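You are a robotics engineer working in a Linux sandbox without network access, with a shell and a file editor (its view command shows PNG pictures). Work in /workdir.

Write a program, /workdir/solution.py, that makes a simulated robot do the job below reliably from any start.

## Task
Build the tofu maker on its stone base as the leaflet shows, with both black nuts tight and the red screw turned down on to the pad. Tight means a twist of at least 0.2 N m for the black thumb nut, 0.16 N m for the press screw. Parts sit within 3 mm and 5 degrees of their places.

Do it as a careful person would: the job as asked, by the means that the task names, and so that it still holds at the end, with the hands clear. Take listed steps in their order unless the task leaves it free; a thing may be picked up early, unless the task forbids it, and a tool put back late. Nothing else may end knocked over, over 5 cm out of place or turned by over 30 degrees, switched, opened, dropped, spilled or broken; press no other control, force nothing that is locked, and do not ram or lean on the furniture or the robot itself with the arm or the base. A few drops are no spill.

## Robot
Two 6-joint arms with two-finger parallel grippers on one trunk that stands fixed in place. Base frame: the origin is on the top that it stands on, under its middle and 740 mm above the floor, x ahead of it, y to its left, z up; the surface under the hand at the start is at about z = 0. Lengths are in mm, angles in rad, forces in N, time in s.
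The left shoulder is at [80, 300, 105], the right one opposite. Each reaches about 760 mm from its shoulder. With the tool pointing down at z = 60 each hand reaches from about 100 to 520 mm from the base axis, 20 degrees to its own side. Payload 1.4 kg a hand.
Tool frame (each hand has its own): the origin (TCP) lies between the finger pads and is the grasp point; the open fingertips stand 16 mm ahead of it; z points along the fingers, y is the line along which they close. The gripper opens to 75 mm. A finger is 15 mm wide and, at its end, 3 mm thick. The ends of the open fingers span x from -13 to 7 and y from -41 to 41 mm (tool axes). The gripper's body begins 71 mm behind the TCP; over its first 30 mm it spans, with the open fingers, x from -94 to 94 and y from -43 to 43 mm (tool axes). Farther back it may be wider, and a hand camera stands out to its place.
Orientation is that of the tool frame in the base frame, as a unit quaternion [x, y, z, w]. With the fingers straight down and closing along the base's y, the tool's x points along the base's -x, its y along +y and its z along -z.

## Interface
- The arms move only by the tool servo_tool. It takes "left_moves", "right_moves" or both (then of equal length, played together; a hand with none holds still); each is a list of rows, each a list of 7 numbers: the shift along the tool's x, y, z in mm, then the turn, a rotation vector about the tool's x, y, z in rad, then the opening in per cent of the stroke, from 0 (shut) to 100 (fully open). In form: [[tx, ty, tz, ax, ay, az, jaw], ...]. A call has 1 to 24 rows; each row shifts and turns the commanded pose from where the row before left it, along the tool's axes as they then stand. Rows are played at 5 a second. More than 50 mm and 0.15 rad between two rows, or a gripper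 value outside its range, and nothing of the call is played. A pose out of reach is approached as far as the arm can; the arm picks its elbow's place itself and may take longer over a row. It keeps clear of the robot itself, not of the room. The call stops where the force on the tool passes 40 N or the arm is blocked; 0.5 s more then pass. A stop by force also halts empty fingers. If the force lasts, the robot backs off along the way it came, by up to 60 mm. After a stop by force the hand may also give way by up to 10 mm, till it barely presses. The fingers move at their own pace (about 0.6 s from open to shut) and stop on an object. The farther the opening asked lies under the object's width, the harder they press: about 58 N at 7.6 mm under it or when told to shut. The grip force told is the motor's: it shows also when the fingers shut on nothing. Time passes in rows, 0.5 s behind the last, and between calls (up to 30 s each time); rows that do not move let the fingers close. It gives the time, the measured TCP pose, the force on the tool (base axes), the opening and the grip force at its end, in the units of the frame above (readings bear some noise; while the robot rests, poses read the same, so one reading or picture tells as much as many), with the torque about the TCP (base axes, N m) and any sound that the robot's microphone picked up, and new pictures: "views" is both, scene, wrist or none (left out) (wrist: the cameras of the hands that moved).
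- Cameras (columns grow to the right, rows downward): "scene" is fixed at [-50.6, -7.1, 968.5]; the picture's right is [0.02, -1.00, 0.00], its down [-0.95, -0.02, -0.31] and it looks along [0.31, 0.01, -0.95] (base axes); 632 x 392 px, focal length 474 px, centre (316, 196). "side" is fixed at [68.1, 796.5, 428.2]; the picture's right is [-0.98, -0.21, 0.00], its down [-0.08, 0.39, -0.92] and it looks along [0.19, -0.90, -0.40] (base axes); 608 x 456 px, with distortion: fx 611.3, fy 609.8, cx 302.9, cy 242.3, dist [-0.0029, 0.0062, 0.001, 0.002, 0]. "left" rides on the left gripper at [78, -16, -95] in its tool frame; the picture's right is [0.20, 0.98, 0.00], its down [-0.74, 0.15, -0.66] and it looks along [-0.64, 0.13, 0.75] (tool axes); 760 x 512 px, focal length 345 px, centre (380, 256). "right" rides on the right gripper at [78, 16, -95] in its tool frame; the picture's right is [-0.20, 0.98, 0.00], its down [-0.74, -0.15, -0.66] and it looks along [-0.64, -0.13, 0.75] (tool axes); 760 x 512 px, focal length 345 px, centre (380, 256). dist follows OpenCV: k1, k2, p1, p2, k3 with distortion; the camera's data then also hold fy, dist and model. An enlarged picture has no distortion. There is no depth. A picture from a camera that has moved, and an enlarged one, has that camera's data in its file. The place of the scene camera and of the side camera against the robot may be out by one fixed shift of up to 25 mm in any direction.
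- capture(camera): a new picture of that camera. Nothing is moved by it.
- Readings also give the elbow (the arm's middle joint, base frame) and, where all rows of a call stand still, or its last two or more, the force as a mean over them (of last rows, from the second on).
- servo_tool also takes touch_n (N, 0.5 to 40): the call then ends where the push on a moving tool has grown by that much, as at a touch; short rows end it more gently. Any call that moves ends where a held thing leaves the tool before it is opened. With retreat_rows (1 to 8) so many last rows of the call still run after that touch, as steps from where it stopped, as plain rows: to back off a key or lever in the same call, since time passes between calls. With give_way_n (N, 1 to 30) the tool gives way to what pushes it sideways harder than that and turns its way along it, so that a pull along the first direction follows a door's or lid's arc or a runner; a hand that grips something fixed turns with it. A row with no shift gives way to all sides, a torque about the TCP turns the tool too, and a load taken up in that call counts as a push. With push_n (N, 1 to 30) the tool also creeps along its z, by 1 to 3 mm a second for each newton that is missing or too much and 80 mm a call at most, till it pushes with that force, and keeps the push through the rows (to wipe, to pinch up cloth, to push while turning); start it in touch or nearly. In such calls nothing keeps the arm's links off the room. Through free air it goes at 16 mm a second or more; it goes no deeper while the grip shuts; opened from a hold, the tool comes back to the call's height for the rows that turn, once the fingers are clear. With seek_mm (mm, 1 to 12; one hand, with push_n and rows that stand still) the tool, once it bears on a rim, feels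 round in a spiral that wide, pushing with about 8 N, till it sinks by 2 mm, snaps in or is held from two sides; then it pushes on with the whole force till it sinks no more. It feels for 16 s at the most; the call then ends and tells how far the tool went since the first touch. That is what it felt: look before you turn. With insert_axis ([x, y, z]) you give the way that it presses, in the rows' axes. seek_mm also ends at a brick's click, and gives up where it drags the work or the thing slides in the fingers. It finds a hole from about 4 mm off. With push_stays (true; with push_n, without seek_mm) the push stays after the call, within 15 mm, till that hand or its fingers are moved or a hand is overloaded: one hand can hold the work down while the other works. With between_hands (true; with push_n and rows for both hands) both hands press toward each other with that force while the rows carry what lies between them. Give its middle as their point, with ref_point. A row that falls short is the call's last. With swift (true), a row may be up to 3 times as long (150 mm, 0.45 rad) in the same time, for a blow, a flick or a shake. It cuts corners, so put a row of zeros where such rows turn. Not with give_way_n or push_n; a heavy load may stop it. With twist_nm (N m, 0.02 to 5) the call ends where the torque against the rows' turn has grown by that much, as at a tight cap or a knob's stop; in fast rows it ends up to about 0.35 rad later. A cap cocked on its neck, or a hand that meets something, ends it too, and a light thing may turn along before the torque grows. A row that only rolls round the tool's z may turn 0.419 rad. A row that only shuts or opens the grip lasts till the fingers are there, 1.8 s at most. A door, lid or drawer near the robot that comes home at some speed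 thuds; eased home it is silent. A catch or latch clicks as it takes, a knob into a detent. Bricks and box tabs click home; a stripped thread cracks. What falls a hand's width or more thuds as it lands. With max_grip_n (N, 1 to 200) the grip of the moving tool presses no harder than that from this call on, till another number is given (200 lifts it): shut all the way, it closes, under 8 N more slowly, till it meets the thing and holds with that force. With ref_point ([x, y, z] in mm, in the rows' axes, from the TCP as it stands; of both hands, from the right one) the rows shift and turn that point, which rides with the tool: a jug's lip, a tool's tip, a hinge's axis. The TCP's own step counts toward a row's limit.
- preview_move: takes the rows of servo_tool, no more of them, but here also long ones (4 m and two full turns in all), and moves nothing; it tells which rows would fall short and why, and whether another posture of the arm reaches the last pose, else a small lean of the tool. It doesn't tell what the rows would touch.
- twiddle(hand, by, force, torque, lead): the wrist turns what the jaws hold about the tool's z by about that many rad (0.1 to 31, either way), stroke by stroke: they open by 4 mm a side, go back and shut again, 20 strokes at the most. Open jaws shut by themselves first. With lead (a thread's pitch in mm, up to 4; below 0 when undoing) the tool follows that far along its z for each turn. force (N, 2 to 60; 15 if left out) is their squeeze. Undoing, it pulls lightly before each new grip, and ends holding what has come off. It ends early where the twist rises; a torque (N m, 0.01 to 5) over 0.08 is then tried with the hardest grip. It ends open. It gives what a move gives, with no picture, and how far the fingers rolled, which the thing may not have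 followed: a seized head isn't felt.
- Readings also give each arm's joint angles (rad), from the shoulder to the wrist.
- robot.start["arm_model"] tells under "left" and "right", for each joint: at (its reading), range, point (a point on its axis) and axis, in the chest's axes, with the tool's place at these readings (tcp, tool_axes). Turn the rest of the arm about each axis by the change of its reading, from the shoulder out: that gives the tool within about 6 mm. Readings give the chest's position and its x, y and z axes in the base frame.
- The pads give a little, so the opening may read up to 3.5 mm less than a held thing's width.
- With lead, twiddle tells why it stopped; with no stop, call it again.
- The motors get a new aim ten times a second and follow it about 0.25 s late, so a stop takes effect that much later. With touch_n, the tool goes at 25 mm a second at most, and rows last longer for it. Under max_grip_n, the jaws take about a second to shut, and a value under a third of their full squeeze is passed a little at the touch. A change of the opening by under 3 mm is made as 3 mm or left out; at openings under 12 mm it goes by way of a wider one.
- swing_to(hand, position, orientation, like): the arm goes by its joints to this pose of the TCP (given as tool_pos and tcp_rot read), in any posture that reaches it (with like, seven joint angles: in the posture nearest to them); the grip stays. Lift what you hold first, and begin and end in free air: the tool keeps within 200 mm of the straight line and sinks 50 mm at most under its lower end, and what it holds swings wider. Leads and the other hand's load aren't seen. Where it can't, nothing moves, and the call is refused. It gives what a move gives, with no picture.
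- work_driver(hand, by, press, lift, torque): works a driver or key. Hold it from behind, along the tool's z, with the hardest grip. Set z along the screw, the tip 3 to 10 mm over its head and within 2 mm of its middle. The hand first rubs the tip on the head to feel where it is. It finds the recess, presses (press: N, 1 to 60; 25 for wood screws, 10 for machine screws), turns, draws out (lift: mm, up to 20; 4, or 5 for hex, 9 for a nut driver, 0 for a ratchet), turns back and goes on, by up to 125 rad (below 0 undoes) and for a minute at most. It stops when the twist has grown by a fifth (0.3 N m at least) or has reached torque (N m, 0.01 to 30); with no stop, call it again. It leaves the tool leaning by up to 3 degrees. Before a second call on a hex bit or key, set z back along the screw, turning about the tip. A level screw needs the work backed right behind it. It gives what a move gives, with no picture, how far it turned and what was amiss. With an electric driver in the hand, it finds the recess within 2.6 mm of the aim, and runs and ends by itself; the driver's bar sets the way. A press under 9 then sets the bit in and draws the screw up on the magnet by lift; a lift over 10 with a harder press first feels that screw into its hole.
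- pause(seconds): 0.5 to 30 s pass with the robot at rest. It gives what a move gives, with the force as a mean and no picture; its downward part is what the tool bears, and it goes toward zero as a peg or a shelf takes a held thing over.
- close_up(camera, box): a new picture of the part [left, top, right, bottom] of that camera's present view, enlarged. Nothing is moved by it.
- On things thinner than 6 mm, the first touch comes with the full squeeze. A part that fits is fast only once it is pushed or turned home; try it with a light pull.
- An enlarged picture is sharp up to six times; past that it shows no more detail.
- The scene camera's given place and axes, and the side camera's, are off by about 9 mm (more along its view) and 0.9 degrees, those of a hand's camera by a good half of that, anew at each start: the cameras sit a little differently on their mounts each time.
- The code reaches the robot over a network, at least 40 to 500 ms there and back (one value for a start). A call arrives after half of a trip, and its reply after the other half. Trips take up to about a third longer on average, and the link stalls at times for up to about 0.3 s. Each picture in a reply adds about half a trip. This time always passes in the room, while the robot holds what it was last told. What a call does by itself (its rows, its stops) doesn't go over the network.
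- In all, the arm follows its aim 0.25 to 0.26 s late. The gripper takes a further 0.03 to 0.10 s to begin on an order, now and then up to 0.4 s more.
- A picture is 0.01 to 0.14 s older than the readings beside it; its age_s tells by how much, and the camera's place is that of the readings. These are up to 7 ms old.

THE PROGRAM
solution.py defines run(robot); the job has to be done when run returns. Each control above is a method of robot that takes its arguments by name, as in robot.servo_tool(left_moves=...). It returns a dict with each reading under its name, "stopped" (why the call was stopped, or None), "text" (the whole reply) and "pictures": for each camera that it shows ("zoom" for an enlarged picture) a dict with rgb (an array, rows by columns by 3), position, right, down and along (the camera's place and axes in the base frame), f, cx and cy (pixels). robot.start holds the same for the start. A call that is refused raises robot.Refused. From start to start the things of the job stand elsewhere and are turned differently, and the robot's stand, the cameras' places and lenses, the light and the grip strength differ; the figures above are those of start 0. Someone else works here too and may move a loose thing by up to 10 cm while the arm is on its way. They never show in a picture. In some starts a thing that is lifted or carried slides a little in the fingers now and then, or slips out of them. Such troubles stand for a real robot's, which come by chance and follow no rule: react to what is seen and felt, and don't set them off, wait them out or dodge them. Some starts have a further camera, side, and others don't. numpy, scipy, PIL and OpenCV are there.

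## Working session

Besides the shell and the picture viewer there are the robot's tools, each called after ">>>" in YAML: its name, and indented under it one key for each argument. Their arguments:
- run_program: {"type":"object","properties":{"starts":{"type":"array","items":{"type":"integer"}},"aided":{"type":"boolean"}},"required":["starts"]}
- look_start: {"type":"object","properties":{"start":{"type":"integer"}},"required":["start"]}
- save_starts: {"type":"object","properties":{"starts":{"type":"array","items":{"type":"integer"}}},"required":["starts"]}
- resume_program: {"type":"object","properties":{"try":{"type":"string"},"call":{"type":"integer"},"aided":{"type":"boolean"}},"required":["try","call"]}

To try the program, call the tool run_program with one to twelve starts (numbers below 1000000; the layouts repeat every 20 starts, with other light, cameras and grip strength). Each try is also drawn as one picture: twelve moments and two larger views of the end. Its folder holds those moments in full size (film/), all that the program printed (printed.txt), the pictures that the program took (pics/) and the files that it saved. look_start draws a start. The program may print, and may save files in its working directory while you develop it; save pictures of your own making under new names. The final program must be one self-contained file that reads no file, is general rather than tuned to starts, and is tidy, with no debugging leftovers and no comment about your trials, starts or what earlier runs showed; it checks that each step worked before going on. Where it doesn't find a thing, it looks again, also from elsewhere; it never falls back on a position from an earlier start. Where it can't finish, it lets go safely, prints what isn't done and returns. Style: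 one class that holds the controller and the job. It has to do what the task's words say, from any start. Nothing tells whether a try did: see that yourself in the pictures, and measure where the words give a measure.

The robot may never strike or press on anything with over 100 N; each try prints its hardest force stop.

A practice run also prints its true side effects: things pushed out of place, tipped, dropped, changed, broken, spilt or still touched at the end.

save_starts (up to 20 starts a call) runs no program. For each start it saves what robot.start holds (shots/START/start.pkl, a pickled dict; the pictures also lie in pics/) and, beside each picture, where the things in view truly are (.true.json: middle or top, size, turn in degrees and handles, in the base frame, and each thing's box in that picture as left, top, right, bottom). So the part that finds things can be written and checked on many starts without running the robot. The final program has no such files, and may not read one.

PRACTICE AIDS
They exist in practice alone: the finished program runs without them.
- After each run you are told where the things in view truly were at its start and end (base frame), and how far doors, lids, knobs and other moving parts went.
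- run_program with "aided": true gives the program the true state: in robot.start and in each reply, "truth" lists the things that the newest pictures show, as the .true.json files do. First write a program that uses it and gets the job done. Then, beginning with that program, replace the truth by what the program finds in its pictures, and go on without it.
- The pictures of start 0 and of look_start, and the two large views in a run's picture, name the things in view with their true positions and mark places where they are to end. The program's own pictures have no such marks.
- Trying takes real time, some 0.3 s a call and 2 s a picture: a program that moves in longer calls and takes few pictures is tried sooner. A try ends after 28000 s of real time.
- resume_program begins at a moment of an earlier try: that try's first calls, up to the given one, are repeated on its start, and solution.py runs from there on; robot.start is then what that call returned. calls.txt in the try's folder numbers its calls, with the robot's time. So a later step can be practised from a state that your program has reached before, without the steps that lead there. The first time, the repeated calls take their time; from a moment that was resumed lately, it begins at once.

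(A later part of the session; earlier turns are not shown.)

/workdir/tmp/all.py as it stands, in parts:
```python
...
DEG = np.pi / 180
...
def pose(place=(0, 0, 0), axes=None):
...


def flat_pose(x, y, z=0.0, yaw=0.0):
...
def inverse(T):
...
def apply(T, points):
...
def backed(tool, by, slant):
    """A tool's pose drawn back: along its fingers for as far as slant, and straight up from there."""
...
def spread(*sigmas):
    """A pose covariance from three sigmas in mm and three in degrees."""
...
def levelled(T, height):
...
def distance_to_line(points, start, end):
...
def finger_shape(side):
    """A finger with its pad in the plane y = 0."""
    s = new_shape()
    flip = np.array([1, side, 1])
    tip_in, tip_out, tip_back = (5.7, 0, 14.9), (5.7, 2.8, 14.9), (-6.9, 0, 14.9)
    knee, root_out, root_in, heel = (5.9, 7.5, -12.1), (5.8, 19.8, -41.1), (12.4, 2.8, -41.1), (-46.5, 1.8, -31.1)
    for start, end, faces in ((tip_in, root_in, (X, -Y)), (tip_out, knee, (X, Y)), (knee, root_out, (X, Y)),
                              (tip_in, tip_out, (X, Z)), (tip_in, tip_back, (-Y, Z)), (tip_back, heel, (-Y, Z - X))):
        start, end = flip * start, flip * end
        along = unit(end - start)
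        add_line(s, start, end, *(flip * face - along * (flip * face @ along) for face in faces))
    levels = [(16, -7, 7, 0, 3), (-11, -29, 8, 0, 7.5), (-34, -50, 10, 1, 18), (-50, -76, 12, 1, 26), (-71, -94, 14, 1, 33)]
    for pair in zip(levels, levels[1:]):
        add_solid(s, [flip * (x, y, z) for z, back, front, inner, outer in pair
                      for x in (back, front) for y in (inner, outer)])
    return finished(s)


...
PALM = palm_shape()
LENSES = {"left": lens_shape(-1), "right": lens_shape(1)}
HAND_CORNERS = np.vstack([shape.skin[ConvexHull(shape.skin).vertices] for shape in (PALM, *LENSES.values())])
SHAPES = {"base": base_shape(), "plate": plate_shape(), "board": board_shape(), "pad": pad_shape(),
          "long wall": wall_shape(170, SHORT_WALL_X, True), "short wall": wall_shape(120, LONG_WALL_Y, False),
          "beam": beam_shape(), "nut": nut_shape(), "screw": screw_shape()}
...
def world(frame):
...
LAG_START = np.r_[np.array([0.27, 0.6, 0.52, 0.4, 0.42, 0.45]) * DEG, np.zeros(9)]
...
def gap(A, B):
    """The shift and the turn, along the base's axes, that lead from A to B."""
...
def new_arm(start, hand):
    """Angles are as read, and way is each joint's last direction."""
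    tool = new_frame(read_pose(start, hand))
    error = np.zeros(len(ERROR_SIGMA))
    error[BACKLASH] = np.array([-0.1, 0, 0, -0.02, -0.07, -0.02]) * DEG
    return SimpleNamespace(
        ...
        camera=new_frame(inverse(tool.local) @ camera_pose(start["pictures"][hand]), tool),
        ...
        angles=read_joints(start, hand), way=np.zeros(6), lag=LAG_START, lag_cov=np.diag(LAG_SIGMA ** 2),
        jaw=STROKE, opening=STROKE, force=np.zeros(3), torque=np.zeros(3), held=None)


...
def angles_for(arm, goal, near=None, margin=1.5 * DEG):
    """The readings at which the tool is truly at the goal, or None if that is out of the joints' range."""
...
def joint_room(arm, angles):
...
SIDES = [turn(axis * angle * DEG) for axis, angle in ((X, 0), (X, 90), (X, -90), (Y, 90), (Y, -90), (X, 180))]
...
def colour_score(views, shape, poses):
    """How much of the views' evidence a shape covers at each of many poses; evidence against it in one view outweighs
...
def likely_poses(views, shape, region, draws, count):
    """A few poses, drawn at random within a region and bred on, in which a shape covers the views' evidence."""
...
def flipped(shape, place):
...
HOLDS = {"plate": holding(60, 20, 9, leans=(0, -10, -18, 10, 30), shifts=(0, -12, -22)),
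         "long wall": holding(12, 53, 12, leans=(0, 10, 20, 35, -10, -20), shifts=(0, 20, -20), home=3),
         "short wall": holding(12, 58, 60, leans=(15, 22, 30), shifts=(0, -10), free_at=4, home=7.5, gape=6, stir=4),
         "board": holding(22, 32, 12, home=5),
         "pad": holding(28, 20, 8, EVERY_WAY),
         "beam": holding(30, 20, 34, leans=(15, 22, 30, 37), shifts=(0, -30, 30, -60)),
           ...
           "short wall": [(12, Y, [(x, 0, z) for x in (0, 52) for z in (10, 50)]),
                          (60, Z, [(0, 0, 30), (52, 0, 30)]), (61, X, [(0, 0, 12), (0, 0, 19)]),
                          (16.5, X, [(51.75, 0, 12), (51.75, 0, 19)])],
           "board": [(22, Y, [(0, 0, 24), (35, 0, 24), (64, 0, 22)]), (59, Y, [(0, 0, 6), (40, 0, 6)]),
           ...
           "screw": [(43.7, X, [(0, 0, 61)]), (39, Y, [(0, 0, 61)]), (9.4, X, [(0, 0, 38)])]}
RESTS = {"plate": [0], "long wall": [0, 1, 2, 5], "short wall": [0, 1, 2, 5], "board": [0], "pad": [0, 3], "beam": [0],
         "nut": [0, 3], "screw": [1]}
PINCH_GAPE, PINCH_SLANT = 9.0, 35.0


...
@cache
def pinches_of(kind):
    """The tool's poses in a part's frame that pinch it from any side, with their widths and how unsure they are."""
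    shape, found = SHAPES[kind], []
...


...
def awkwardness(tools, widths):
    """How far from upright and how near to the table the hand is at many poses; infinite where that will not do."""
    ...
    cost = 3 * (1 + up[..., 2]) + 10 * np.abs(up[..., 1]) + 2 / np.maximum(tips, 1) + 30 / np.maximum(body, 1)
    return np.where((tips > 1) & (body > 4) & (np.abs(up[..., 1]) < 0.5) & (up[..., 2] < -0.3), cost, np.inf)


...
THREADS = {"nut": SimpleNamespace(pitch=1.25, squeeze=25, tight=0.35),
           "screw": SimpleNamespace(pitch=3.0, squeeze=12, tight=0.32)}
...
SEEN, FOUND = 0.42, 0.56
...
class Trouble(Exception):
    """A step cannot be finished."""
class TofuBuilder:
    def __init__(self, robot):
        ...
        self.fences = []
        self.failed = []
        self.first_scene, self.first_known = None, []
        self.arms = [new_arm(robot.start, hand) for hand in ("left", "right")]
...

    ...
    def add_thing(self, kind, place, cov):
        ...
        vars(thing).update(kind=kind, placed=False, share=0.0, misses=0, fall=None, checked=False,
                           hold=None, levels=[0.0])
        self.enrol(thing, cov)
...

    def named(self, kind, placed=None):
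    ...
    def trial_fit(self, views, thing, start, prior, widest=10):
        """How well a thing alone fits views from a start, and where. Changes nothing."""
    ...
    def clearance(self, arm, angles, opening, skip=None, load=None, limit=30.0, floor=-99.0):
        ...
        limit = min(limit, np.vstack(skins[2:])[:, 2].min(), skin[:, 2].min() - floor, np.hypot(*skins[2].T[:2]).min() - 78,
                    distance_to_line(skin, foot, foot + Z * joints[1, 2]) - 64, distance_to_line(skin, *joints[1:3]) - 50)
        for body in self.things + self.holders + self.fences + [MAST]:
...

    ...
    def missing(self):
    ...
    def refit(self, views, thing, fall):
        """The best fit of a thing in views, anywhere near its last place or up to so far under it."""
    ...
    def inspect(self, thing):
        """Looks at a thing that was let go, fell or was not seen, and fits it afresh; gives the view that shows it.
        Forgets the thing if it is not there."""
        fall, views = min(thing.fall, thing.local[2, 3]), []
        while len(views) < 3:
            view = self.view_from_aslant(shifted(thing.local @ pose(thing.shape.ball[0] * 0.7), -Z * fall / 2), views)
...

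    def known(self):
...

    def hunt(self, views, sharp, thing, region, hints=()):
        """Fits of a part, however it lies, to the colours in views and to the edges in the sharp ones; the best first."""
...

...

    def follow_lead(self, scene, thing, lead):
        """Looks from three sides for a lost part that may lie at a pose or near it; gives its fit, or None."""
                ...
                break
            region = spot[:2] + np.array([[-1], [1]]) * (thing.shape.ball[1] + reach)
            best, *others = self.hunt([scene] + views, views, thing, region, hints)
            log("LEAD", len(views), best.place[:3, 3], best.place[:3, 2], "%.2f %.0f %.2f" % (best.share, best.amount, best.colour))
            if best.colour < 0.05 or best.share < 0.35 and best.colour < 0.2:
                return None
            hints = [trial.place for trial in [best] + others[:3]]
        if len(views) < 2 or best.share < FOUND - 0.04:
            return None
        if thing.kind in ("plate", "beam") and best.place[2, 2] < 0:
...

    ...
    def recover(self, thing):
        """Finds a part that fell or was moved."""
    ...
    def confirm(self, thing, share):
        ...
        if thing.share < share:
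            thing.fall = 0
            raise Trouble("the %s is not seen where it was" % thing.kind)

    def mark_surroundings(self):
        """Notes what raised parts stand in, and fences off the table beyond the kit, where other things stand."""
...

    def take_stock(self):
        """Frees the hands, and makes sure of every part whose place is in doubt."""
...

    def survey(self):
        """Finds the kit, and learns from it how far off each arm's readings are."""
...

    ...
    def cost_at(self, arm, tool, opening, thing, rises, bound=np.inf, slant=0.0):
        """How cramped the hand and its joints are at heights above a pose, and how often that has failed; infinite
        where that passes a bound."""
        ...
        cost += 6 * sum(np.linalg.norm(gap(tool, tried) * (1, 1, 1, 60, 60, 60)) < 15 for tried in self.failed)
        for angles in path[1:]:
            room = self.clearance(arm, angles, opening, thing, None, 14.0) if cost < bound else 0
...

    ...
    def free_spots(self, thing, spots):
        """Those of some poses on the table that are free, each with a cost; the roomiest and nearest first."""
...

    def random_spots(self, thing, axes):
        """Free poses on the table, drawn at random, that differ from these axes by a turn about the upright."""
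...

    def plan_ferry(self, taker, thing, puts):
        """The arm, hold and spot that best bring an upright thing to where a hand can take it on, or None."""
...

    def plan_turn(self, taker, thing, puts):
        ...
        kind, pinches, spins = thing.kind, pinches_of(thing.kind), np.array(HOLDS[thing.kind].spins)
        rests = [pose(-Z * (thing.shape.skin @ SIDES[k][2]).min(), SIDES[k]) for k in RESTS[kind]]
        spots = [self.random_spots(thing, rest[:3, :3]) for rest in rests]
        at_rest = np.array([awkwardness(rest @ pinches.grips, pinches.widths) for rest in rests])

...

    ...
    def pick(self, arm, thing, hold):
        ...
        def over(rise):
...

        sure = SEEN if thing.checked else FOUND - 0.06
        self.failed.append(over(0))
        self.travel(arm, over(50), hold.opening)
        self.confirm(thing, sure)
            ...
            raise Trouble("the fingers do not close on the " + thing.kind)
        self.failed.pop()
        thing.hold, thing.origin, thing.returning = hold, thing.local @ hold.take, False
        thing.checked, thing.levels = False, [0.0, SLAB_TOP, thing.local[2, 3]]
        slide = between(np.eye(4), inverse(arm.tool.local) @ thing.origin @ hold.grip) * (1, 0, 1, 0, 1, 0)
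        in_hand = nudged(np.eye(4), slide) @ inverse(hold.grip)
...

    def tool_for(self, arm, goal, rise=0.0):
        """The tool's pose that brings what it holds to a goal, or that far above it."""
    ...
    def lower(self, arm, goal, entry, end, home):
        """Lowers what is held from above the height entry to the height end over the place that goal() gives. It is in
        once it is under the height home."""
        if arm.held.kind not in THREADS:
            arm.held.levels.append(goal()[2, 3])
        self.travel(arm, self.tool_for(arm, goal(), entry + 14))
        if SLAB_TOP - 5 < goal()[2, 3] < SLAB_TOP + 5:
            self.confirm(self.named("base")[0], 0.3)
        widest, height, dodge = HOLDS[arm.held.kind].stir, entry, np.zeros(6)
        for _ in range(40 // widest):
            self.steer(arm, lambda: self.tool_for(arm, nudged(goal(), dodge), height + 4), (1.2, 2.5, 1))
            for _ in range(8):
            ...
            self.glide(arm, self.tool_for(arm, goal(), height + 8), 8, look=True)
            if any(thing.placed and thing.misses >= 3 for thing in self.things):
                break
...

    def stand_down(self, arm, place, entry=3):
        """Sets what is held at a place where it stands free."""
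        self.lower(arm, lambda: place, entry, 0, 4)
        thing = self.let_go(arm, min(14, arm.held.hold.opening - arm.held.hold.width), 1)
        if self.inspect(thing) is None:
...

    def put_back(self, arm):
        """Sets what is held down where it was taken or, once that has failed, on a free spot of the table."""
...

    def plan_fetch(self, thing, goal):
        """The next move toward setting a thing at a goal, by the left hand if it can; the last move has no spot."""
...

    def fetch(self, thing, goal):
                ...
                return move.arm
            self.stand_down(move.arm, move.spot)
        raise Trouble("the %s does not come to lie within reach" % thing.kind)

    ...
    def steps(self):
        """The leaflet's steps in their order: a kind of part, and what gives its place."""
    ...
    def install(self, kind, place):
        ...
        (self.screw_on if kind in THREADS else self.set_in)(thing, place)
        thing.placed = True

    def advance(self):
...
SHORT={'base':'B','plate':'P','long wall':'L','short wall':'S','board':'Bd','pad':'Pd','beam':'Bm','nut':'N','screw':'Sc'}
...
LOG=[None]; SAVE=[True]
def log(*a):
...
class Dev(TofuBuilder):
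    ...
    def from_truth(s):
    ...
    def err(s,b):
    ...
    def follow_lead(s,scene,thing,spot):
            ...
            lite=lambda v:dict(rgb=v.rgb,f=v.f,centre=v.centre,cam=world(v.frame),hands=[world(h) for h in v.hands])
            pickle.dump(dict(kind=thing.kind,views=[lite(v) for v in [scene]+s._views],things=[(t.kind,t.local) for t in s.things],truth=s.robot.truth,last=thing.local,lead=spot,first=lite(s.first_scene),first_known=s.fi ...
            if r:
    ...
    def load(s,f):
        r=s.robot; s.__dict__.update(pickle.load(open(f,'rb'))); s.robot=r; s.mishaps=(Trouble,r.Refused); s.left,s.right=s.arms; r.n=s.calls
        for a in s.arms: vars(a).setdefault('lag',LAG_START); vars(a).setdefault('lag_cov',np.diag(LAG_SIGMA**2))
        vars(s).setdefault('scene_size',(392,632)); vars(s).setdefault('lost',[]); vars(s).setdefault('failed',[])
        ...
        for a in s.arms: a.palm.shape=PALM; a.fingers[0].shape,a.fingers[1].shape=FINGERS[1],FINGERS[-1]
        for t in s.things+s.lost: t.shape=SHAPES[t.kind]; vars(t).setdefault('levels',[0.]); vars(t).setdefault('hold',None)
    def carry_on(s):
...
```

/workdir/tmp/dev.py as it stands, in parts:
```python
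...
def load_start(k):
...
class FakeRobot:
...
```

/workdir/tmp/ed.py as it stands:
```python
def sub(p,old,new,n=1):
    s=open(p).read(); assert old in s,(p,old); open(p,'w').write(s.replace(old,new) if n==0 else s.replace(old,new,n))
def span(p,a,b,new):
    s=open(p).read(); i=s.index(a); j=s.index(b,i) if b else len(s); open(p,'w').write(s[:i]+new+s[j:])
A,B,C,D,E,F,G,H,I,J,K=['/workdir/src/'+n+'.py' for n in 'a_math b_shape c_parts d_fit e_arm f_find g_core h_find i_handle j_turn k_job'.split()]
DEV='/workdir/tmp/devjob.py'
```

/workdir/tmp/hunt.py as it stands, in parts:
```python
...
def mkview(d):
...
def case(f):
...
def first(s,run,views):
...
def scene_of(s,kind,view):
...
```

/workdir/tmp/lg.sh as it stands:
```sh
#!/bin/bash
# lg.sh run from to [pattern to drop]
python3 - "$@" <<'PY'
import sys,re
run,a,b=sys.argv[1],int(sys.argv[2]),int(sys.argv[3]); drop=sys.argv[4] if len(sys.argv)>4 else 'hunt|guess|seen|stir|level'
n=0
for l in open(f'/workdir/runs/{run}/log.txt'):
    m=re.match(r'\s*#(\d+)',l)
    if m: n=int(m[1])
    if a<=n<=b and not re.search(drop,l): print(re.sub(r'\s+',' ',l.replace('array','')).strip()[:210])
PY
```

```bash
cd /workdir; cp -r src src_042; cat > tmp/e46.py <<'E'
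from ed import *
# 1 heel
sub(C,'''    levels = [(16, -7, 7, 0, 3), (-11, -29, 8, 0, 7.5), (-34, -50, 10, 1, 18), (-50, -76, 12, 1, 26), (-71, -94, 14, 1, 33)]
''','''    levels = [(16, -7, 7, 0, 3), (-11, -29, 8, 0, 7.5), (-34, -52, 10, 1, 18), (-53, -94, 12, 1, 27),
              (-71, -94, 14, 1, 33)]
''')
sub(C,'''HAND_CORNERS = np.vstack([shape.skin[ConvexHull(shape.skin).vertices] for shape in (PALM, *LENSES.values())])
''','''HEELS = [(-94, -43, -53), (-94, 43, -53)]
HAND_CORNERS = np.vstack([HEELS] + [shape.skin[ConvexHull(shape.skin).vertices] for shape in (PALM, *LENSES.values())])
''')
sub(G,'(body > 4)','(body > 6)')
sub(G,'"short wall": [0, 1, 2, 5], "board"','"short wall": [0, 1, 2, 3, 5], "board"')
sub(G,'(61, X, [(0, 0, 12), (0, 0, 19)])','(61, X, [(0, 0, 12), (0, 0, 21)])')
sub(G,'(16.5, X, [(51.75, 0, 12), (51.75, 0, 19)])','(16.5, X, [(51.75, 0, 12), (51.75, 0, 21)])')
# 2 self
sub(G,'- 64, distance_to_line(skin, *joints[1:3]) - 50)','- 70, distance_to_line(skin, *joints[1:3]) - 57)')
# 3 tried
sub(G,'        self.failed = []\n','')
sub(E,'torque=np.zeros(3), held=None)','torque=np.zeros(3), held=None, tried=[])')
sub(E,'"""Angles are as read, and way is each joint\'s last direction."""','"""Angles are as read, way is each joint\'s last direction, and tried holds the poses used in the present step."""')
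span(I,'        """How cramped the hand and its joints','        for angles in path[1:]:','''        """How cramped the hand and its joints are at heights above a pose; infinite where that passes a bound. A pose
        that has been tried in this step costs more, and is not tried a third time."""
        path = [None]
        for rise in rises:
            path.append(angles_for(arm, backed(tool, rise, slant), path[-1], 2.5 * DEG))
            if path[-1] is None:
                return np.inf
        tries = sum(np.linalg.norm(gap(tool, tried) * (1, 1, 1, 60, 60, 60)) < 18 for tried in arm.tried)
        cost = 15 * DEG / min(joint_room(arm, angles) for angles in path[1:]) + (6 * tries if tries < 2 else np.inf)
''')
sub(I,'        self.failed.append(over(0))\n','        arm.tried.append(over(0))\n')
sub(I,'        self.failed.pop()\n','')
sub(I,'''        thing.fall = 0
        raise Trouble("no hand can get at the " + thing.kind)''','''        thing.fall, self.left.tried, self.right.tried = 0, [], []
        raise Trouble("no hand can get at the " + thing.kind)''')
sub(K,'        thing.placed = True\n','        thing.placed, self.left.tried, self.right.tried = True, [], []\n')
sub(I,'''        self.lower(arm, lambda: place, entry, 0, 4)
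''','''        arm.tried.append(self.tool_for(arm, place))
        self.lower(arm, lambda: place, entry, 0, 4)
''')
# 4 put back
span(I,'    def put_back(self, arm):','    def plan_fetch(','''    def spare_spot(self, arm):
        """A free pose on the table at which a hand can leave what it holds, or None."""
        thing = arm.held
        rests = np.array([rest @ spin for rest in rests_of(thing.kind) for spin in HOLDS[thing.kind].spins])
        costs = awkwardness(rests @ inverse(thing.local), thing.hold.width)
        spots = self.random_spots(thing, rests[costs.argmin()]) if costs.min() < np.inf else []
        return next((spot for _, spot in spots
                     if self.cost_at(arm, self.tool_for(arm, spot), thing.hold.opening, thing, (2, 25, 50)) < 9), None)

    def put_back(self, arm):
        """Sets what is held down where it was taken; on a free spot if that was on other parts or has failed."""
        thing, origin = arm.held, arm.held.seats[0]
        foot = apply(origin, thing.shape.skin)[:, 2].min()
        spot = self.spare_spot(arm) if thing.returning or foot > 16 else None
        thing.returning = True
        if spot is None:
            self.stand_down(arm, origin, HOLDS[thing.kind].entry if foot > 3 else FREE_ENTRY)
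        else:
            self.stand_down(arm, spot)

''')
span(I,'    def random_spots(self, thing, axes):','    def plan_ferry','''    def random_spots(self, thing, rest):
        """Free poses on the table, drawn at random, in which a thing lies as it does at rest."""
        places = self.draws.uniform((185, -210, 0, 0), (440, 230, 0, 2 * np.pi), (700, 4))
        return self.free_spots(thing, [flat_pose(*place) @ rest for place in places])[:200]

''')
sub(I,'''        rests = [pose(-Z * (thing.shape.skin @ SIDES[k][2]).min(), SIDES[k]) for k in RESTS[kind]]
        spots = [self.random_spots(thing, rest[:3, :3]) for rest in rests]
''','''        rests = rests_of(kind)
        spots = [self.random_spots(thing, rest) for rest in rests]
''')
sub(G,'''@cache
def pinches_of(kind):''','''def rests_of(kind):
    """The poses in which a part may be left on the table."""
    return [pose(-Z * (SHAPES[kind].skin @ SIDES[k][2]).min(), SIDES[k]) for k in RESTS[kind]]


@cache
def pinches_of(kind):''')
sub(G,'PINCH_GAPE, PINCH_SLANT = 9.0, 35.0\n','PINCH_GAPE, PINCH_SLANT, FREE_ENTRY = 9.0, 35.0, 3.0\n')
sub(I,'def stand_down(self, arm, place, entry=3):','def stand_down(self, arm, place, entry=FREE_ENTRY):')
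sub(I,'''        thing.hold, thing.origin, thing.returning = hold, thing.local @ hold.take, False
''','''        thing.hold, thing.seats, thing.returning = hold, [thing.local @ hold.take], False
''')
sub(I,'inverse(arm.tool.local) @ thing.origin @ hold.grip','inverse(arm.tool.local) @ thing.seats[0] @ hold.grip')
sub(I,'''        if arm.held.kind not in THREADS:
            arm.held.levels.append(goal()[2, 3])
''','''        arm.held.seats.append(goal())
        if arm.held.kind not in THREADS:
            arm.held.levels.append(goal()[2, 3])
''')
sub(I,'''        widest, height, dodge = HOLDS[arm.held.kind].stir, entry, np.zeros(6)
        for _ in range(40 // widest):
''','''        widest, height, dodge = HOLDS[arm.held.kind].stir if entry > FREE_ENTRY else 4, entry, np.zeros(6)
        for _ in range(40 // widest if entry > FREE_ENTRY else 2):
''')
sub(I,'if any(thing.placed and thing.misses >= 3 for thing in self.things):','if any(thing.placed for thing in self.doubtful()):')
sub(G,'hold=None, levels=[0.0])','hold=None, levels=[0.0], seats=[])')
# 5 hunts
span(H,'    def hunt(self','    def follow_lead','''    def buried(self, shape, place):
        """The share of a shape that would lie within the known things."""
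        inside = [(apply(inverse(world(thing)) @ place, shape.inner) @ planes[:, :3].T + planes[:, 3]).max(1) < -0.7
                  for thing in self.things for planes in thing.shape.solids]
        return np.any(inside, axis=0).mean()

    def hunt(self, views, sharp, thing, region, hints):
        """Fits of a part, however it lies, to the colours in views and to the edges in the sharp ones; the best first.
        Where it has stood, where it was to go and what lay under it are tried as well as the hints."""
        def tried(start):
            trial = self.trial_fit(sharp, thing, start, spread(3, 3, 3, 6, 6, 6), 8)
            trial.colour = colour_score(views, thing.shape, trial.place[None])[0]
            trial.buried = self.buried(thing.shape, trial.place)
            trial.merit = np.sqrt(trial.amount * max(trial.colour + 0.1, 0)) * max(trial.share - 0.3, 0.02)
            trial.merit *= np.exp(-5 * trial.buried)
            log("   hunt", trial.place[:3, 3], trial.place[:3, 2], "%.2f %.0f %.2f %.2f" % (trial.share, trial.amount, trial.colour, trial.buried))
            return trial

        starts = likely_poses(views, thing.shape, region, self.draws, 12 if thing.shape.ball[1] > 30 else 24)
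        starts += hints + thing.seats + [levelled(thing.local, height) for height in set(thing.levels)]
        trials = sorted(map(tried, starts), key=lambda trial: -trial.merit)
        trials += [tried(flipped(thing.shape, trial.place)) for trial in trials[:3]]
        return sorted(trials, key=lambda trial: -trial.merit)

''')
sub(H,'''            if best.colour < 0.05 or best.share < 0.35 and best.colour < 0.2:
''','''            if best.colour < (0.2 if best.share < 0.35 else 0.05 if best.share < 0.65 else -0.05):
''')
sub(H,'''        if len(views) < 2 or best.share < FOUND - 0.04:
''','''        if len(views) < 2 or best.share < FOUND - 0.04 or best.amount < 0.4 * thing.shape.ball[1] or best.buried > 0.25:
''')
# 6 doubts
span(H,'    def take_stock','    def survey','''    def doubtful(self):
        """The things that were let go, and those that the pictures keep missing unless later parts hold them."""
        latest = [kind for kind, _ in self.steps() if self.named(kind, True)][-1:]
        return [thing for thing in self.things
                if thing.fall is not None or thing.misses >= 3 and (thing.kind in latest or not thing.placed)]

    def take_stock(self):
        """Frees the hands, and makes sure of every part whose place is in doubt, or comes into doubt on the way."""
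        for arm in self.arms:
            if arm.held:
                self.put_back(arm)
        for _ in range(2):
            for thing in self.doubtful():
                self.inspect(thing)
            while self.lost:
                self.recover(self.lost[0])
        self.mark_surroundings()

''')
sub(H,'''        fall, views = min(thing.fall, thing.local[2, 3]), []
''','''        thing.fall = thing.fall or 0
        fall, views = min(thing.fall, thing.local[2, 3]), []
''')
sub(DEV,"vars(t).setdefault('hold',None)","vars(t).setdefault('hold',None); vars(t).setdefault('seats',[t.origin] if hasattr(t,'origin') else [])")
sub(DEV,"for a in s.arms: vars(a).setdefault('lag',LAG_START);","for a in s.arms: vars(a).setdefault('tried',[]); vars(a).setdefault('lag',LAG_START);")
sub(DEV,"last=thing.local,","last=thing.local,seats=thing.seats,levels=thing.levels,")
E
cd tmp; python3 e46.py; grep -n "origin\|failed" ../src/[g-k]*.py; cat hunt.py; cat plans.py
```

```text
../src/i_handle.py:275:        """Sets what is held down where it was taken; on a free spot if that was on other parts or has failed."""
../src/i_handle.py:276:        thing, origin = arm.held, arm.held.seats[0]
../src/i_handle.py:277:        foot = apply(origin, thing.shape.skin)[:, 2].min()
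../src/i_handle.py:281:            self.stand_down(arm, origin, HOLDS[thing.kind].entry if foot > 3 else FREE_ENTRY)
from dev import *
SAVE[0]=False; LOG[0]=open('/dev/null','w')
def mkview(d):
    pic=dict(rgb=d['rgb'],f=d['f'],cx=d['centre'][0]+0.5,cy=d['centre'][1]+0.5)
    shapes=[FINGERS[1],FINGERS[-1],PALM]*2
    return new_view(pic,new_frame(d['cam']),[new_frame(T,None,sh,1.5) for T,sh in zip(d['hands'],shapes)])
def case(f):
    d=pickle.load(open(f,'rb')); s=Dev.__new__(Dev); s.robot=SimpleNamespace(n=0,truth=d['truth']); s.draws=np.random.default_rng(0)
    s.things=[]; s.holders=[]
    for k,T in d['things']: t=new_frame(T,None,SHAPES[k],0.5); t.kind=k; s.things.append(t)
    thing=new_frame(d['last'],None,SHAPES[d['kind']],0.5); thing.kind=d['kind']; thing.levels=[0.]
    return s,thing,[mkview(v) for v in d['views']],d
def truth_of(s,thing,d):
    ts=[t for t in d['truth'] if NAMES.get(t['name'])==thing.kind]
    known=[apply(t.local,t.shape.ball[0]) for t in s.things if t.kind==thing.kind]
    ts=[t for t in ts if all(np.linalg.norm(k[:2]-t['centre'][:2])>8 for k in known)]
    return ts
def show(view,s,thing,places,scale=0.5):
    bs=[new_frame(p,None,thing.shape) for p in places]
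    im=overlay(view,bs,s.things+bs[:1]); e=np.clip(view.evidence*128+128,0,255).astype(np.uint8)
    im=np.hstack([im,np.dstack([e]*3)]); k=scale*1520/im.shape[1]
    return cv2.resize(im,None,fx=k,fy=k,interpolation=cv2.INTER_AREA)
def first(s,run,views):
    rec=read_rec(run); z=[with_rgb(e[2])['pictures']['zoom'] for e in rec if e[0]=='close_up'][:4]
    whole=np.vstack([np.hstack([z[0]['rgb'],z[1]['rgb']]),np.hstack([z[2]['rgb'],z[3]['rgb']])])
    s.first_scene=new_view(dict(z[0],rgb=whole),views[0].frame,views[0].hands)
    s.first_known=[(NAMES[t['name']],flat_pose(t['centre'][0]+2,t['centre'][1],t['foot_top_z'][0],t['yaw']*DEG)) for t in rec[0][2]['truth'] if t['name'] in NAMES]

def scene_of(s,kind,view):
    st=load_start(0); s.arms=[new_arm(st,h) for h in ('left','right')]; s.park=lambda a:None
    for a in s.arms: a.angles=angles_for(a,PARKS[a.hand]); a.tool.local=PARKS[a.hand]
    s.scene_view=lambda:view; return s.changes(kind)
from dev import *
SAVE[0]=False; LOG[0]=open('/dev/null','w')
for k in map(int,sys.argv[1:]):
    s=Dev(FakeRobot(load_start(k))); s.from_truth()
    if s.missing(): print(k,'missing',s.missing())
    s.mark_surroundings(); out=[]
    for kind,goal in s.steps():
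        c=s.named(kind,False)
        if not c: out.append(kind+' MISSING'); break
        th=min(c,key=lambda t:np.linalg.norm(t.local[:3,3]-goal()[:3,3])); t0=time.time()
        G=s.facing(s.left,goal(),0,0) if kind in THREADS else goal()
        puts=s.ways_to_hold(s.left,th,G,range(len(HOLDS[kind].grips)),final=True)
        h=s.best_hold(th,s.ways_to_hold(s.left,th,th.local,puts),puts)
        lean=lambda h:'%.0f/%.0f,%.0f'%(h.cost,np.arcsin(h.grip[0,2])/DEG,h.grip[0,3])
        if not puts: r='NOPUT'
        elif h: r=lean(h)
        else:
            p=s.plan_ferry(th,puts) if kind!='screw' else None; r='NONE' if p is None else 'F%s%.0f'%(p.arm.hand[0],p.cost)
            if p is None:
                puts=s.ways_to_hold(s.right,th,s.facing(s.right,G,0,0) if kind in THREADS else G,range(len(HOLDS[kind].grips)),final=True); h=s.best_hold(th,s.ways_to_hold(s.right,th,th.local,puts),puts)
                if h: r='R'+lean(h)
        v=''.join(a.hand[0] for a in s.arms if s.viewpoint(a,th.local@pose((0,0,15)),0) is not None)
        th.local=goal(); th.placed=True
        if s.viewpoint(s.left,th.local@pose((0,0,15)),0) is None: v+='!VIEW'
        out.append(f'{SHORT[kind]}:{r}{"" if v=="lr" else "["+v+"]"}'+(f'({time.time()-t0:.0f}s)' if time.time()-t0>4 else ''))
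    print(k,' '.join(out),flush=True)
```

```bash
cd /workdir/tmp; cat > e47.py <<'E'
from ed import *
sub(I,'''        arm.tried.append(self.tool_for(arm, place))
''','')
sub(I,'''            self.stand_down(move.arm, move.spot)
''','''            move.arm.tried.append(move.spot @ move.hold.grip)
            self.stand_down(move.arm, move.spot)
''')
E
python3 e47.py; cat > t12.py <<'E'
from hunt import *
for f in sys.argv[1:]:
    s,thing,views,d=case(f)
    if len(views)<4: continue
    thing.seats=d.get('seats',[]); thing.levels=d.get('levels',[0.,32.,80.] if thing.kind=='board' else [0.,32.])
    s.first_scene=mkview(d['first']); s.first_known=d['first_known']
    scene=scene_of(s,thing.kind,views[0]); it=iter(views[1:])
    s.view_from_aslant=lambda *a:next(it); t0=time.time()
    r=TofuBuilder.follow_lead(s,scene,thing,d['lead'])
    def desc(T):
        if T is None: return 'None'
        thing.local=T; return '%s tilt%d %s'%(T[:3,3].round().astype(int).tolist(),np.arccos(np.clip(T[2,2],-1,1))/DEG,s.err(thing))
    print(f[14:],thing.kind,'| was',desc(d['found']),'| now',desc(r and r.place),r and '%.2f %.0f bur %.2f'%(r.share,r.amount,s.buried(thing.shape,r.place)),'%.0fs'%(time.time()-t0),flush=True)
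E
export OMP_NUM_THREADS=1; ls /workdir/runs/04[0-9]*/h*.jpg /workdir/runs/03[5-9]*/h*.jpg | wc -l
F=$(ls /workdir/runs/042*/h*.jpg | sed 's/jpg/pkl/'); (python3 t12.py $(echo "$F" | awk 'NR%2==0') > o1.txt 2>&1 & python3 t12.py $(echo "$F" | awk 'NR%2==1') > o2.txt 2>&1; wait); sort o1.txt o2.txt
```

```text
26
042_start11/h0033.pkl plate | was [230, -21, 0] tilt0 (1 1 0) | now [230, -21, 0] tilt0 (1 1 0) 0.81 333 bur 0.00 8s
042_start11/h0304.pkl pad | was [154, 39, 0] tilt0 (-0 -1 -0) | now [154, 39, 0] tilt0 (-0 -1 -0) 0.73 92 bur 0.00 6s
042_start11/h0354.pkl beam | was [341, 149, 142] tilt0 (1 0 -0) | now None None 8s
042_start11/h0398.pkl nut | was [408, -110, 0] tilt0 (2 1 0) | now [336, -11, 12] tilt90 (2 0 5 tilt90) 0.81 64 bur 0.00 7s
042_start11/h0656.pkl nut | was [336, -11, 12] tilt89 (1 0 5 tilt90) | now [336, -11, 12] tilt89 (1 0 5 tilt90) 0.72 51 bur 0.00 6s
042_start12/h0183.pkl short wall | was [208, -4, 0] tilt0 (2 0 -0) | now [208, -4, 0] tilt0 (2 0 -0) 0.68 271 bur 0.00 9s
042_start12/h0207.pkl short wall | was [342, 211, 92] tilt179 (3 0 0) | now [342, 211, 32] tilt0 (3 0 0) 0.66 144 bur 0.00 8s
042_start12/h0253.pkl short wall | was [226, -30, 6] tilt90 (1 0 -0 tilt90) | now [226, -30, 6] tilt89 (1 0 -0 tilt90) 0.63 279 bur 0.00 9s
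042_start14/h0052.pkl plate | was [237, -35, 0] tilt0 (2 0 0) | now [237, -35, 0] tilt0 (2 0 0) 0.84 400 bur 0.00 9s
042_start14/h0204.pkl short wall | was [276, 84, 41] tilt85 (1 1 0 tilt86) | now [276, 84, 41] tilt85 (1 1 0 tilt86) 0.85 346 bur 0.00 8s
042_start14/h0370.pkl long wall | was [385, 139, 35] tilt29 (2 1 0 tilt30) | now [385, 139, 35] tilt29 (2 1 0 tilt30) 0.83 254 bur 0.00 9s
042_start14/h1478.pkl short wall | was [271, 82, 4] tilt41 (2 1 0 tilt42) | now [271, 82, 4] tilt41 (2 1 0 tilt42) 0.89 259 bur 0.00 8s
042_start17/h0230.pkl short wall | was [337, 70, 44] tilt2 (1 -1 -0 tilt2) | now [337, 70, 44] tilt2 (1 -1 -0 tilt2) 0.52 133 bur 0.00 8s
042_start17/h0310.pkl board | was [355, 143, 39] tilt173 (14 15 -81) | now [340, 126, 80] tilt0 (1 -1 0) 0.59 236 bur 0.00 8s
042_start17/h0335.pkl board | was [360, 132, 33] tilt168 (23 6 -87) | now None None 1s
042_start202/h0036.pkl plate | was [244, -80, 0] tilt0 (2 -1 0) | now [244, -80, 0] tilt0 (2 -1 0) 0.82 381 bur 0.00 10s
042_start202/h0206.pkl short wall | was [353, 193, 59] tilt2 (1 -0 0 tilt3) | now None None 5s
042_start202/h0286.pkl long wall | was [387, 123, 48] tilt110 (1 0 1 tilt111) | now [387, 123, 48] tilt110 (1 0 1 tilt111) 0.89 285 bur 0.00 9s
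042_start202/h0437.pkl long wall | was [217, -122, 51] tilt90 (1 -0 1 tilt90) | now [217, -122, 51] tilt90 (1 -0 1 tilt90) 0.71 309 bur 0.00 9s
042_start202/h0451.pkl short wall | was [150, -148, 52] tilt89 (1 -1 -0 tilt90) | now [150, -148, 52] tilt89 (1 -1 -0 tilt90) 0.77 234 bur 0.00 8s
042_start202/h0977.pkl short wall | was [286, -104, 49] tilt90 (2 0 0 tilt90) | now [286, -104, 49] tilt90 (2 0 0 tilt90) 0.84 141 bur 0.00 7s
042_start216/h0073.pkl long wall | was [254, -269, 10] tilt0 (2 0 0) | now [254, -269, 10] tilt0 (2 0 0) 0.69 265 bur 0.00 8s
042_start216/h0220.pkl short wall | was [217, 34, 6] tilt74 (2 -1 0 tilt74) | now [217, 34, 6] tilt74 (2 -1 0 tilt74) 0.80 319 bur 0.00 8s
042_start8/h0036.pkl plate | was [340, 140, 40] tilt14 (2 -1 0 tilt15) | now [340, 140, 40] tilt14 (2 -1 0 tilt15) 0.87 369 bur 0.00 8s
042_start8/h0060.pkl plate | was [215, -109, 0] tilt0 (1 -0 -0) | now [215, -109, 0] tilt0 (1 -0 -0) 0.76 355 bur 0.00 10s
042_start8/h0124.pkl long wall | was [282, 150, 50] tilt89 (2 -0 -0 tilt90) | now [282, 150, 50] tilt89 (2 -0 -0 tilt90) 0.83 379 bur 0.00 8sls: cannot access '/workdir/runs/03[5-9]*/h*.jpg': No such file or directory
```

```bash
cd /workdir/tmp; export OMP_NUM_THREADS=1; sed 's/^for f in/LOG[0]=sys.stdout\nfor f in/' t12.py > t12v.py; python3 t12v.py /workdir/runs/042_start202/h0206.pkl | cut -c1-120 | tail -48; python3 t12v.py /workdir/runs/042_start11/h0354.pkl | grep -v hunt; ./lg.sh 042_start11 335 354 'guess|seen|stir|level|at ' | grep -v hunt | tail -8;  ./lg.sh 042_start202 188 206 'guess|seen|stir|level|at ' | grep -v hunt | tail -8
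```

```text
   hunt [372.3 155.1  55.8] [0.3 0.9 0.3] 0.33 21 0.24 0.21
   hunt [368.2 159.3  57.8] [0.1 0.9 0.4] 0.27 22 0.24 0.17
   hunt [359.2 163.7  67.6] [0.4 0.9 0.3] 0.30 22 0.19 0.15
   hunt [339.2 168.6  51.9] [0.4 0.9 0.3] 0.27 17 0.23 0.20
   hunt [376.4 224.6  66.7] [ 0.1 -1.  -0.1] 0.36 20 0.18 0.22
   hunt [381.6 171.1  45.8] [0.3 0.4 0.9] 0.20 12 0.11 0.07
   hunt [335.1 163.8  71.8] [ 0.6  0.8 -0. ] 0.22 14 0.21 0.06
   hunt [408.1 153.7  37.9] [-0.  -0.3  0.9] 0.45 26 0.20 0.00
   hunt [403.9 156.3  38.2] [0.4 0.5 0.8] 0.16 5 0.12 0.00
   hunt [404.1 156.1  39.5] [ 0.2 -0.3  0.9] 0.41 19 0.19 0.00
   hunt [376.7 164.9  42.1] [ 0.1 -0.4  0.9] 0.38 17 0.15 0.24
   hunt [354.  156.3  61.8] [-0.4  0.9  0.1] 0.31 18 0.17 0.22
   hunt [342.8 195.8   9.5] [-0.  0.  1.] 0.09 3 0.03 0.38
   hunt [341.9 195.5  -1. ] [-0.1  0.   1. ] 0.16 4 -0.12 0.45
   hunt [341.  193.9  31.4] [-0.1  0.2  1. ] 0.13 8 0.07 0.07
   hunt [407.1 132.1 100.6] [ 0.   0.3 -1. ] 0.35 22 0.16 0.00
   hunt [426.3 146.1  98.5] [-0.1  0.3 -0.9] 0.38 17 0.05 0.00
   hunt [381.1 140.6 102.5] [-0.2  0.4 -0.9] 0.25 14 0.10 0.23
LEAD 1 [408.1 153.7  37.9] [-0.  -0.3  0.9] 0.45 26 0.20
   hunt [358.8 174.   50.9] [-0.1  0.9  0.4] 0.12 17 0.21 0.17
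   hunt [344.7 186.5  60.8] [0.1 0.7 0.7] 0.24 41 0.19 0.04
   hunt [374.3 181.7  36.3] [-0.2  0.7  0.6] 0.18 17 0.18 0.19
   hunt [339.7 175.1  61.7] [0.5 0.8 0.2] 0.17 29 0.23 0.09
   hunt [340.9 180.8  69. ] [0.6 0.7 0.4] 0.14 29 0.24 0.03
   hunt [367.9 168.1  56.2] [-0.4  0.9  0.3] 0.13 14 0.20 0.25
   hunt [366.9 154.1  53.7] [-0.1  1.   0.2] 0.15 20 0.19 0.29
   hunt [360.6 164.6  51.7] [0.1 0.9 0.4] 0.19 27 0.24 0.21
   hunt [366.  153.   57.7] [-0.4  0.9  0.2] 0.16 17 0.25 0.27
   hunt [340.  205.5  66.3] [ 0.7 -0.7 -0.1] 0.12 13 0.21 0.28
   hunt [380.7 225.1  87.5] [-0.4 -0.7 -0.6] 0.13 21 0.22 0.19
   hunt [366.5 177.9  46. ] [-0.3  0.9  0.1] 0.18 10 0.15 0.33
   hunt [411.  150.9  36.8] [ 0.  -0.4  0.9] 0.28 27 -0.04 0.02
   hunt [403.4 154.6  38.3] [ 0.2 -0.4  0.9] 0.24 25 0.01 0.04
   hunt [425.9 144.7 102.6] [ 0.1  0.1 -1. ] 0.20 26 -0.20 0.00
   hunt [409.4 136.6 100.1] [ 0.3  0.2 -0.9] 0.16 23 -0.06 0.00
   hunt [342.3 194.7  -6.7] [-0.  0.  1.] 0.17 9 -0.27 0.47
   hunt [339.6 194.5  26.9] [0.1 0.1 1. ] 0.21 25 0.10 0.11
   hunt [351.4 230.5 102.3] [-0.1 -0.6 -0.7] 0.19 38 0.19 0.10
   hunt [377.8 226.4  85.9] [-0.6 -0.7 -0.2] 0.17 33 0.19 0.05
   hunt [371.6 225.6  78. ] [-0.4 -0.9 -0.2] 0.19 37 0.19 0.11
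LEAD 2 [344.7 186.5  60.8] [0.1 0.7 0.7] 0.24 41 0.19
042_start202/h0206.pkl short wall | was [353, 193, 59] tilt2 (1 -0 0 tilt3) | now None None 4s
LEAD 1 [409.1 167.   66.2] [ 0.1  0.1 -1. ] 0.68 42 0.46
LEAD 2 [331.2 169.8 156.2] [ 0.9  0.  -0.4] 0.71 161 0.18
LEAD 3 [330.  149.2 159.9] [ 0.8  0.  -0.6] 0.43 133 0.23
042_start11/h0354.pkl beam | was [341, 149, 142] tilt0 (1 0 -0) | now None None 8s
LEAD 1 [332.8 151.8 150.9] [ 1. 0. -0.1] 0.63 76 0.32
LEAD 2 [341.1 149.4 162.2] [ 0. -0. -1.] 0.79 193 0.29
LEAD 3 [341. 149.4 142.1] [0. 0. 1.] 0.72 295 0.20
FOUND beam [341.1 149.4 142.1] z axis [0.01, 0.0, 1.0] 0.72 (1 0 -0)
INSTALL beam call 354 t 804.5 cpu 140
INSTALL nut call 354 t 804.5 cpu 140
MOVE nut left 25.5 0.0 [-5. 0. 22.] None
PICK left nut [451.2 -18.8 -0. ]
FOLLOW short wall [342.5 195. 10. ] [0. 0. 1.]
LEAD 1 [371.5 159.5 48.7] [0.3 0.9 0.3] 0.47 22 0.22
LEAD 2 [352.7 192.7 59.1] [0.1 0. 1. ] 0.81 119 0.22
LEAD 3 [352.6 192.7 59.2] [ 0.1 -0. 1. ] 0.76 188 0.26
FOUND short wall [352.6 192.7 59.2] z axis [0.05, -0.0, 1.0] 0.76 (1 -0 0 tilt3)
INSTALL short wall call 206 t 516.7 cpu 96
MOVE short wall left 12 0.0 [-10. 0. 58.] None
PICK left short wall [352.6 192.7 59.2]
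```

```bash
cd /workdir/tmp; export OMP_NUM_THREADS=1; cat > e48.py <<'E'
from ed import *
sub(H,'''            region = spot[:2] + np.array([[-1], [1]]) * (thing.shape.ball[1] + reach)
''','''            if len(views) == 2 and np.hypot(*(spot - thing.local[:3, 3])[:2]) < 100:
                hints.append(self.refit(views, thing, thing.local[2, 3]).place)
            region = spot[:2] + np.array([[-1], [1]]) * (thing.shape.ball[1] + reach)
''')
E
python3 e48.py; R=/workdir/runs; python3 t12.py $R/042_start202/h0206.pkl $R/042_start11/h0354.pkl $R/042_start17/h0230.pkl $R/042_start14/h0204.pkl &
cat > t13.py <<'E'
from dev import *
SAVE[0]=False; LOG[0]=open('/dev/null','w')
for k in map(int,sys.argv[1:]):
    s=Dev(FakeRobot(load_start(k))); s.from_truth()
    if s.missing(): print(k,'missing',s.missing()); continue
    s.first_known=s.known(); s.mark_surroundings(); out=[]
    for kind,place in s.steps():
        thing=min(s.named(kind,False),key=lambda t:np.linalg.norm(t.local[:3,3]-place()[:3,3])); r=''
        try:
            for _ in range(5):
                m=s.plan_fetch(thing,place())
                if m.spot is None: r+=f'{m.arm.hand[0]}{m.hold.cost:.0f}'; break
                r+=f'{m.arm.hand[0]}{"T" if m.hold.slant else "F"}{m.cost:.0f}>'; thing.local=m.spot
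        except Trouble: r+='FAIL'
        out.append(f'{SHORT[kind]}:{r}'); thing.local=place(); thing.placed=True
    print(k,' '.join(out),flush=True)
E
ls /workdir/shots | tr '\n' ' '; python3 t13.py 0 1 2 3 4 5 6 7 8 9; wait
```

```text
0 1 10 100 101 1019 102 103 104 105 106 107 11 119 12 13 14 15 16 17 18 19 2 20 21 22 24 25 3 32 39 4 5 59 6 7 79 8 9 99 042_start202/h0206.pkl short wall | was [353, 193, 59] tilt2 (1 -0 0 tilt3) | now [353, 193, 59] tilt2 (1 -0 0 tilt3) 0.76 188 bur 0.00 16s
042_start11/h0354.pkl beam | was [341, 149, 142] tilt0 (1 0 -0) | now [341, 149, 142] tilt0 (1 0 -0) 0.73 293 bur 0.03 11s
042_start17/h0230.pkl short wall | was [337, 70, 44] tilt2 (1 -1 -0 tilt2) | now [337, 70, 44] tilt2 (1 -1 -0 tilt2) 0.52 133 bur 0.00 11s
0 P:rF13>l8 L:rF9>l3 L:rF8>l2 S:rF9>l4 S:rF9>l4 Bd:l3 Pd:l3 Bm:l7 N:rF6>l1 N:l1 Sc:l2
042_start14/h0204.pkl short wall | was [276, 84, 41] tilt85 (1 1 0 tilt86) | now [276, 84, 41] tilt85 (1 1 0 tilt86) 0.85 346 bur 0.00 8s
1 P:l13 L:rF9>l3 L:rF8>l2 S:rF10>l4 S:rF10>l4 Bd:rF11>l3 Pd:l3 Bm:l4 N:l2 N:l1 Sc:l1
2 P:rF14>l8 L:rF9>l3 L:rF9>l2 S:rF10>l4 S:rF10>l4 Bd:l3 Pd:l3 Bm:l5 N:l5 N:l1 Sc:l2
3 P:lF18>l9 L:rF10>l3 L:rF9>l2 S:rF10>l4 S:rF10>l4 Bd:l3 Pd:l4 Bm:l4 N:l1 N:l1 Sc:l1
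4 P:rF15>l8 L:rF9>l3 L:rF9>l2 S:rF10>l4 S:rF10>l4 Bd:l3 Pd:l3 Bm:l7 N:l2 N:l1 Sc:r1
5 P:l9 L:rF9>l3 L:rF8>l2 S:rF10>l4 S:rF9>l4 Bd:l5 Pd:l3 Bm:l4 N:rF6>l1 N:l1 Sc:l1
6 P:rF15>l9 L:rF10>l3 L:rF9>l2 S:rF10>l4 S:rF10>l4 Bd:l3 Pd:l3 Bm:l4 N:l2 N:l1 Sc:r1
7 P:l8 L:rF9>l3 L:rF8>l2 S:rF9>l4 S:rF9>l4 Bd:l3 Pd:l5 Bm:l7 N:rF6>l1 N:l1 Sc:l1
8 P:l8 L:rF9>l3 L:rF9>l2 S:rF10>l5 S:rF10>l5 Bd:l3 Pd:rT12>l3 Bm:l5 N:l2 N:l1 Sc:l1
Still running in the background as job /tmp/bash_jobs.1000/e2cafab0449d (pid 13628).
```

```bash
cd /workdir/tmp; sleep 5; cat /tmp/bash_jobs.1000/e2cafab0449d/stdout | tail -3; ps aux | grep t13 | head -3
```

```text
7 P:l8 L:rF9>l3 L:rF8>l2 S:rF9>l4 S:rF9>l4 Bd:l3 Pd:l5 Bm:l7 N:rF6>l1 N:l1 Sc:l1
8 P:l8 L:rF9>l3 L:rF9>l2 S:rF10>l5 S:rF10>l5 Bd:l3 Pd:rT12>l3 Bm:l5 N:l2 N:l1 Sc:l1
9 P:lF16>l8 L:rF10>l3 L:rF9>l2 S:rF10>l4 S:rF10>l4 Bd:l3 Pd:l3 Bm:l6 N:l1 N:l1 Sc:l1
agent    13660  0.0  0.0   4320  2684 ?        S    04:51   0:00 grep t13
```

```bash
cd /workdir/tmp; export OMP_NUM_THREADS=1; python3 t13.py 10 11 12 13 14 > o1.txt 2>&1 & cd /workdir/tmp; OMP_NUM_THREADS=1 python3 t13.py 15 16 17 18 > o2.txt 2>&1; wait; cat o1.txt o2.txt; python3 - <<'E'
import json
for k in range(19):
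    for t in json.load(open(f'/workdir/shots/{k}/pics/000_scene.true.json'))['things']:
        if t['name']=='pressure pad': print(k,t['centre'][:2],end='; ')
E
```

```text
10 P:l9 L:rF9>l3 L:rF8>l2 S:rF9>l4 S:rF9>l4 Bd:l3 Pd:l3 Bm:l18 N:l1 N:l2 Sc:l1
11 P:rF14>l8 L:rF9>l3 L:rF8>l2 S:rF9>l4 S:rF9>l4 Bd:l3 Pd:l3 Bm:l7 N:l1 N:l1 Sc:l1
12 P:l11 L:rF9>l3 L:rF8>l2 S:rF9>l4 S:rF9>l4 Bd:l3 Pd:l4 Bm:l6 N:l1 N:l1 Sc:r1
13 P:rF15>l9 L:rF10>l3 L:rF8>l2 S:rF10>l4 S:rF10>l4 Bd:l3 Pd:l3 Bm:l15 N:l4 N:l1 Sc:l1
14 P:rF14>l8 L:rF10>l3 L:rF8>l2 S:rF10>l4 S:rF10>l4 Bd:l3 Pd:l3 Bm:l5 N:rF6>l1 N:l1 Sc:l7
15 P:l11 L:rF9>l3 L:rF8>l2 S:rF10>l4 S:rF10>l4 Bd:l3 Pd:l4 Bm:l4 N:l2 N:l1 Sc:l11
16 P:rF14>l8 L:rF9>l3 L:rF8>l2 S:rF10>l4 S:rF10>l4 Bd:l3 Pd:l3 Bm:l13 N:l1 N:l1 Sc:r1
17 P:l12 L:rF9>l3 L:rF8>l2 S:rF10>l4 S:rF9>l4 Bd:l3 Pd:l3 Bm:l3 N:l3 N:l1 Sc:l1
18 P:lF16>l9 L:rF10>l3 L:rF8>l2 S:rF10>l4 S:rF10>l4 Bd:l3 Pd:l3 Bm:l10 N:l8 N:l1 Sc:l1
0 [187.0, -120.0]; 1 [181.0, -17.0]; 2 [147.0, -17.0]; 3 [210.0, -69.0]; 4 [180.0, -81.0]; 5 [133.0, -47.0]; 6 [172.0, -58.0]; 7 [118.0, 33.0]; 8 [90.0, 27.0]; 9 [214.0, -44.0]; 10 [160.0, -8.0]; 11 [154.0, -35.0]; 12 [202.0, -107.0]; 13 [197.0, -28.0]; 14 [172.0, -87.0]; 15 [159.0, -104.0]; 16 [160.0, -11.0]; 17 [165.0, 20.0]; 18 [207.0, -31.0]; 
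```

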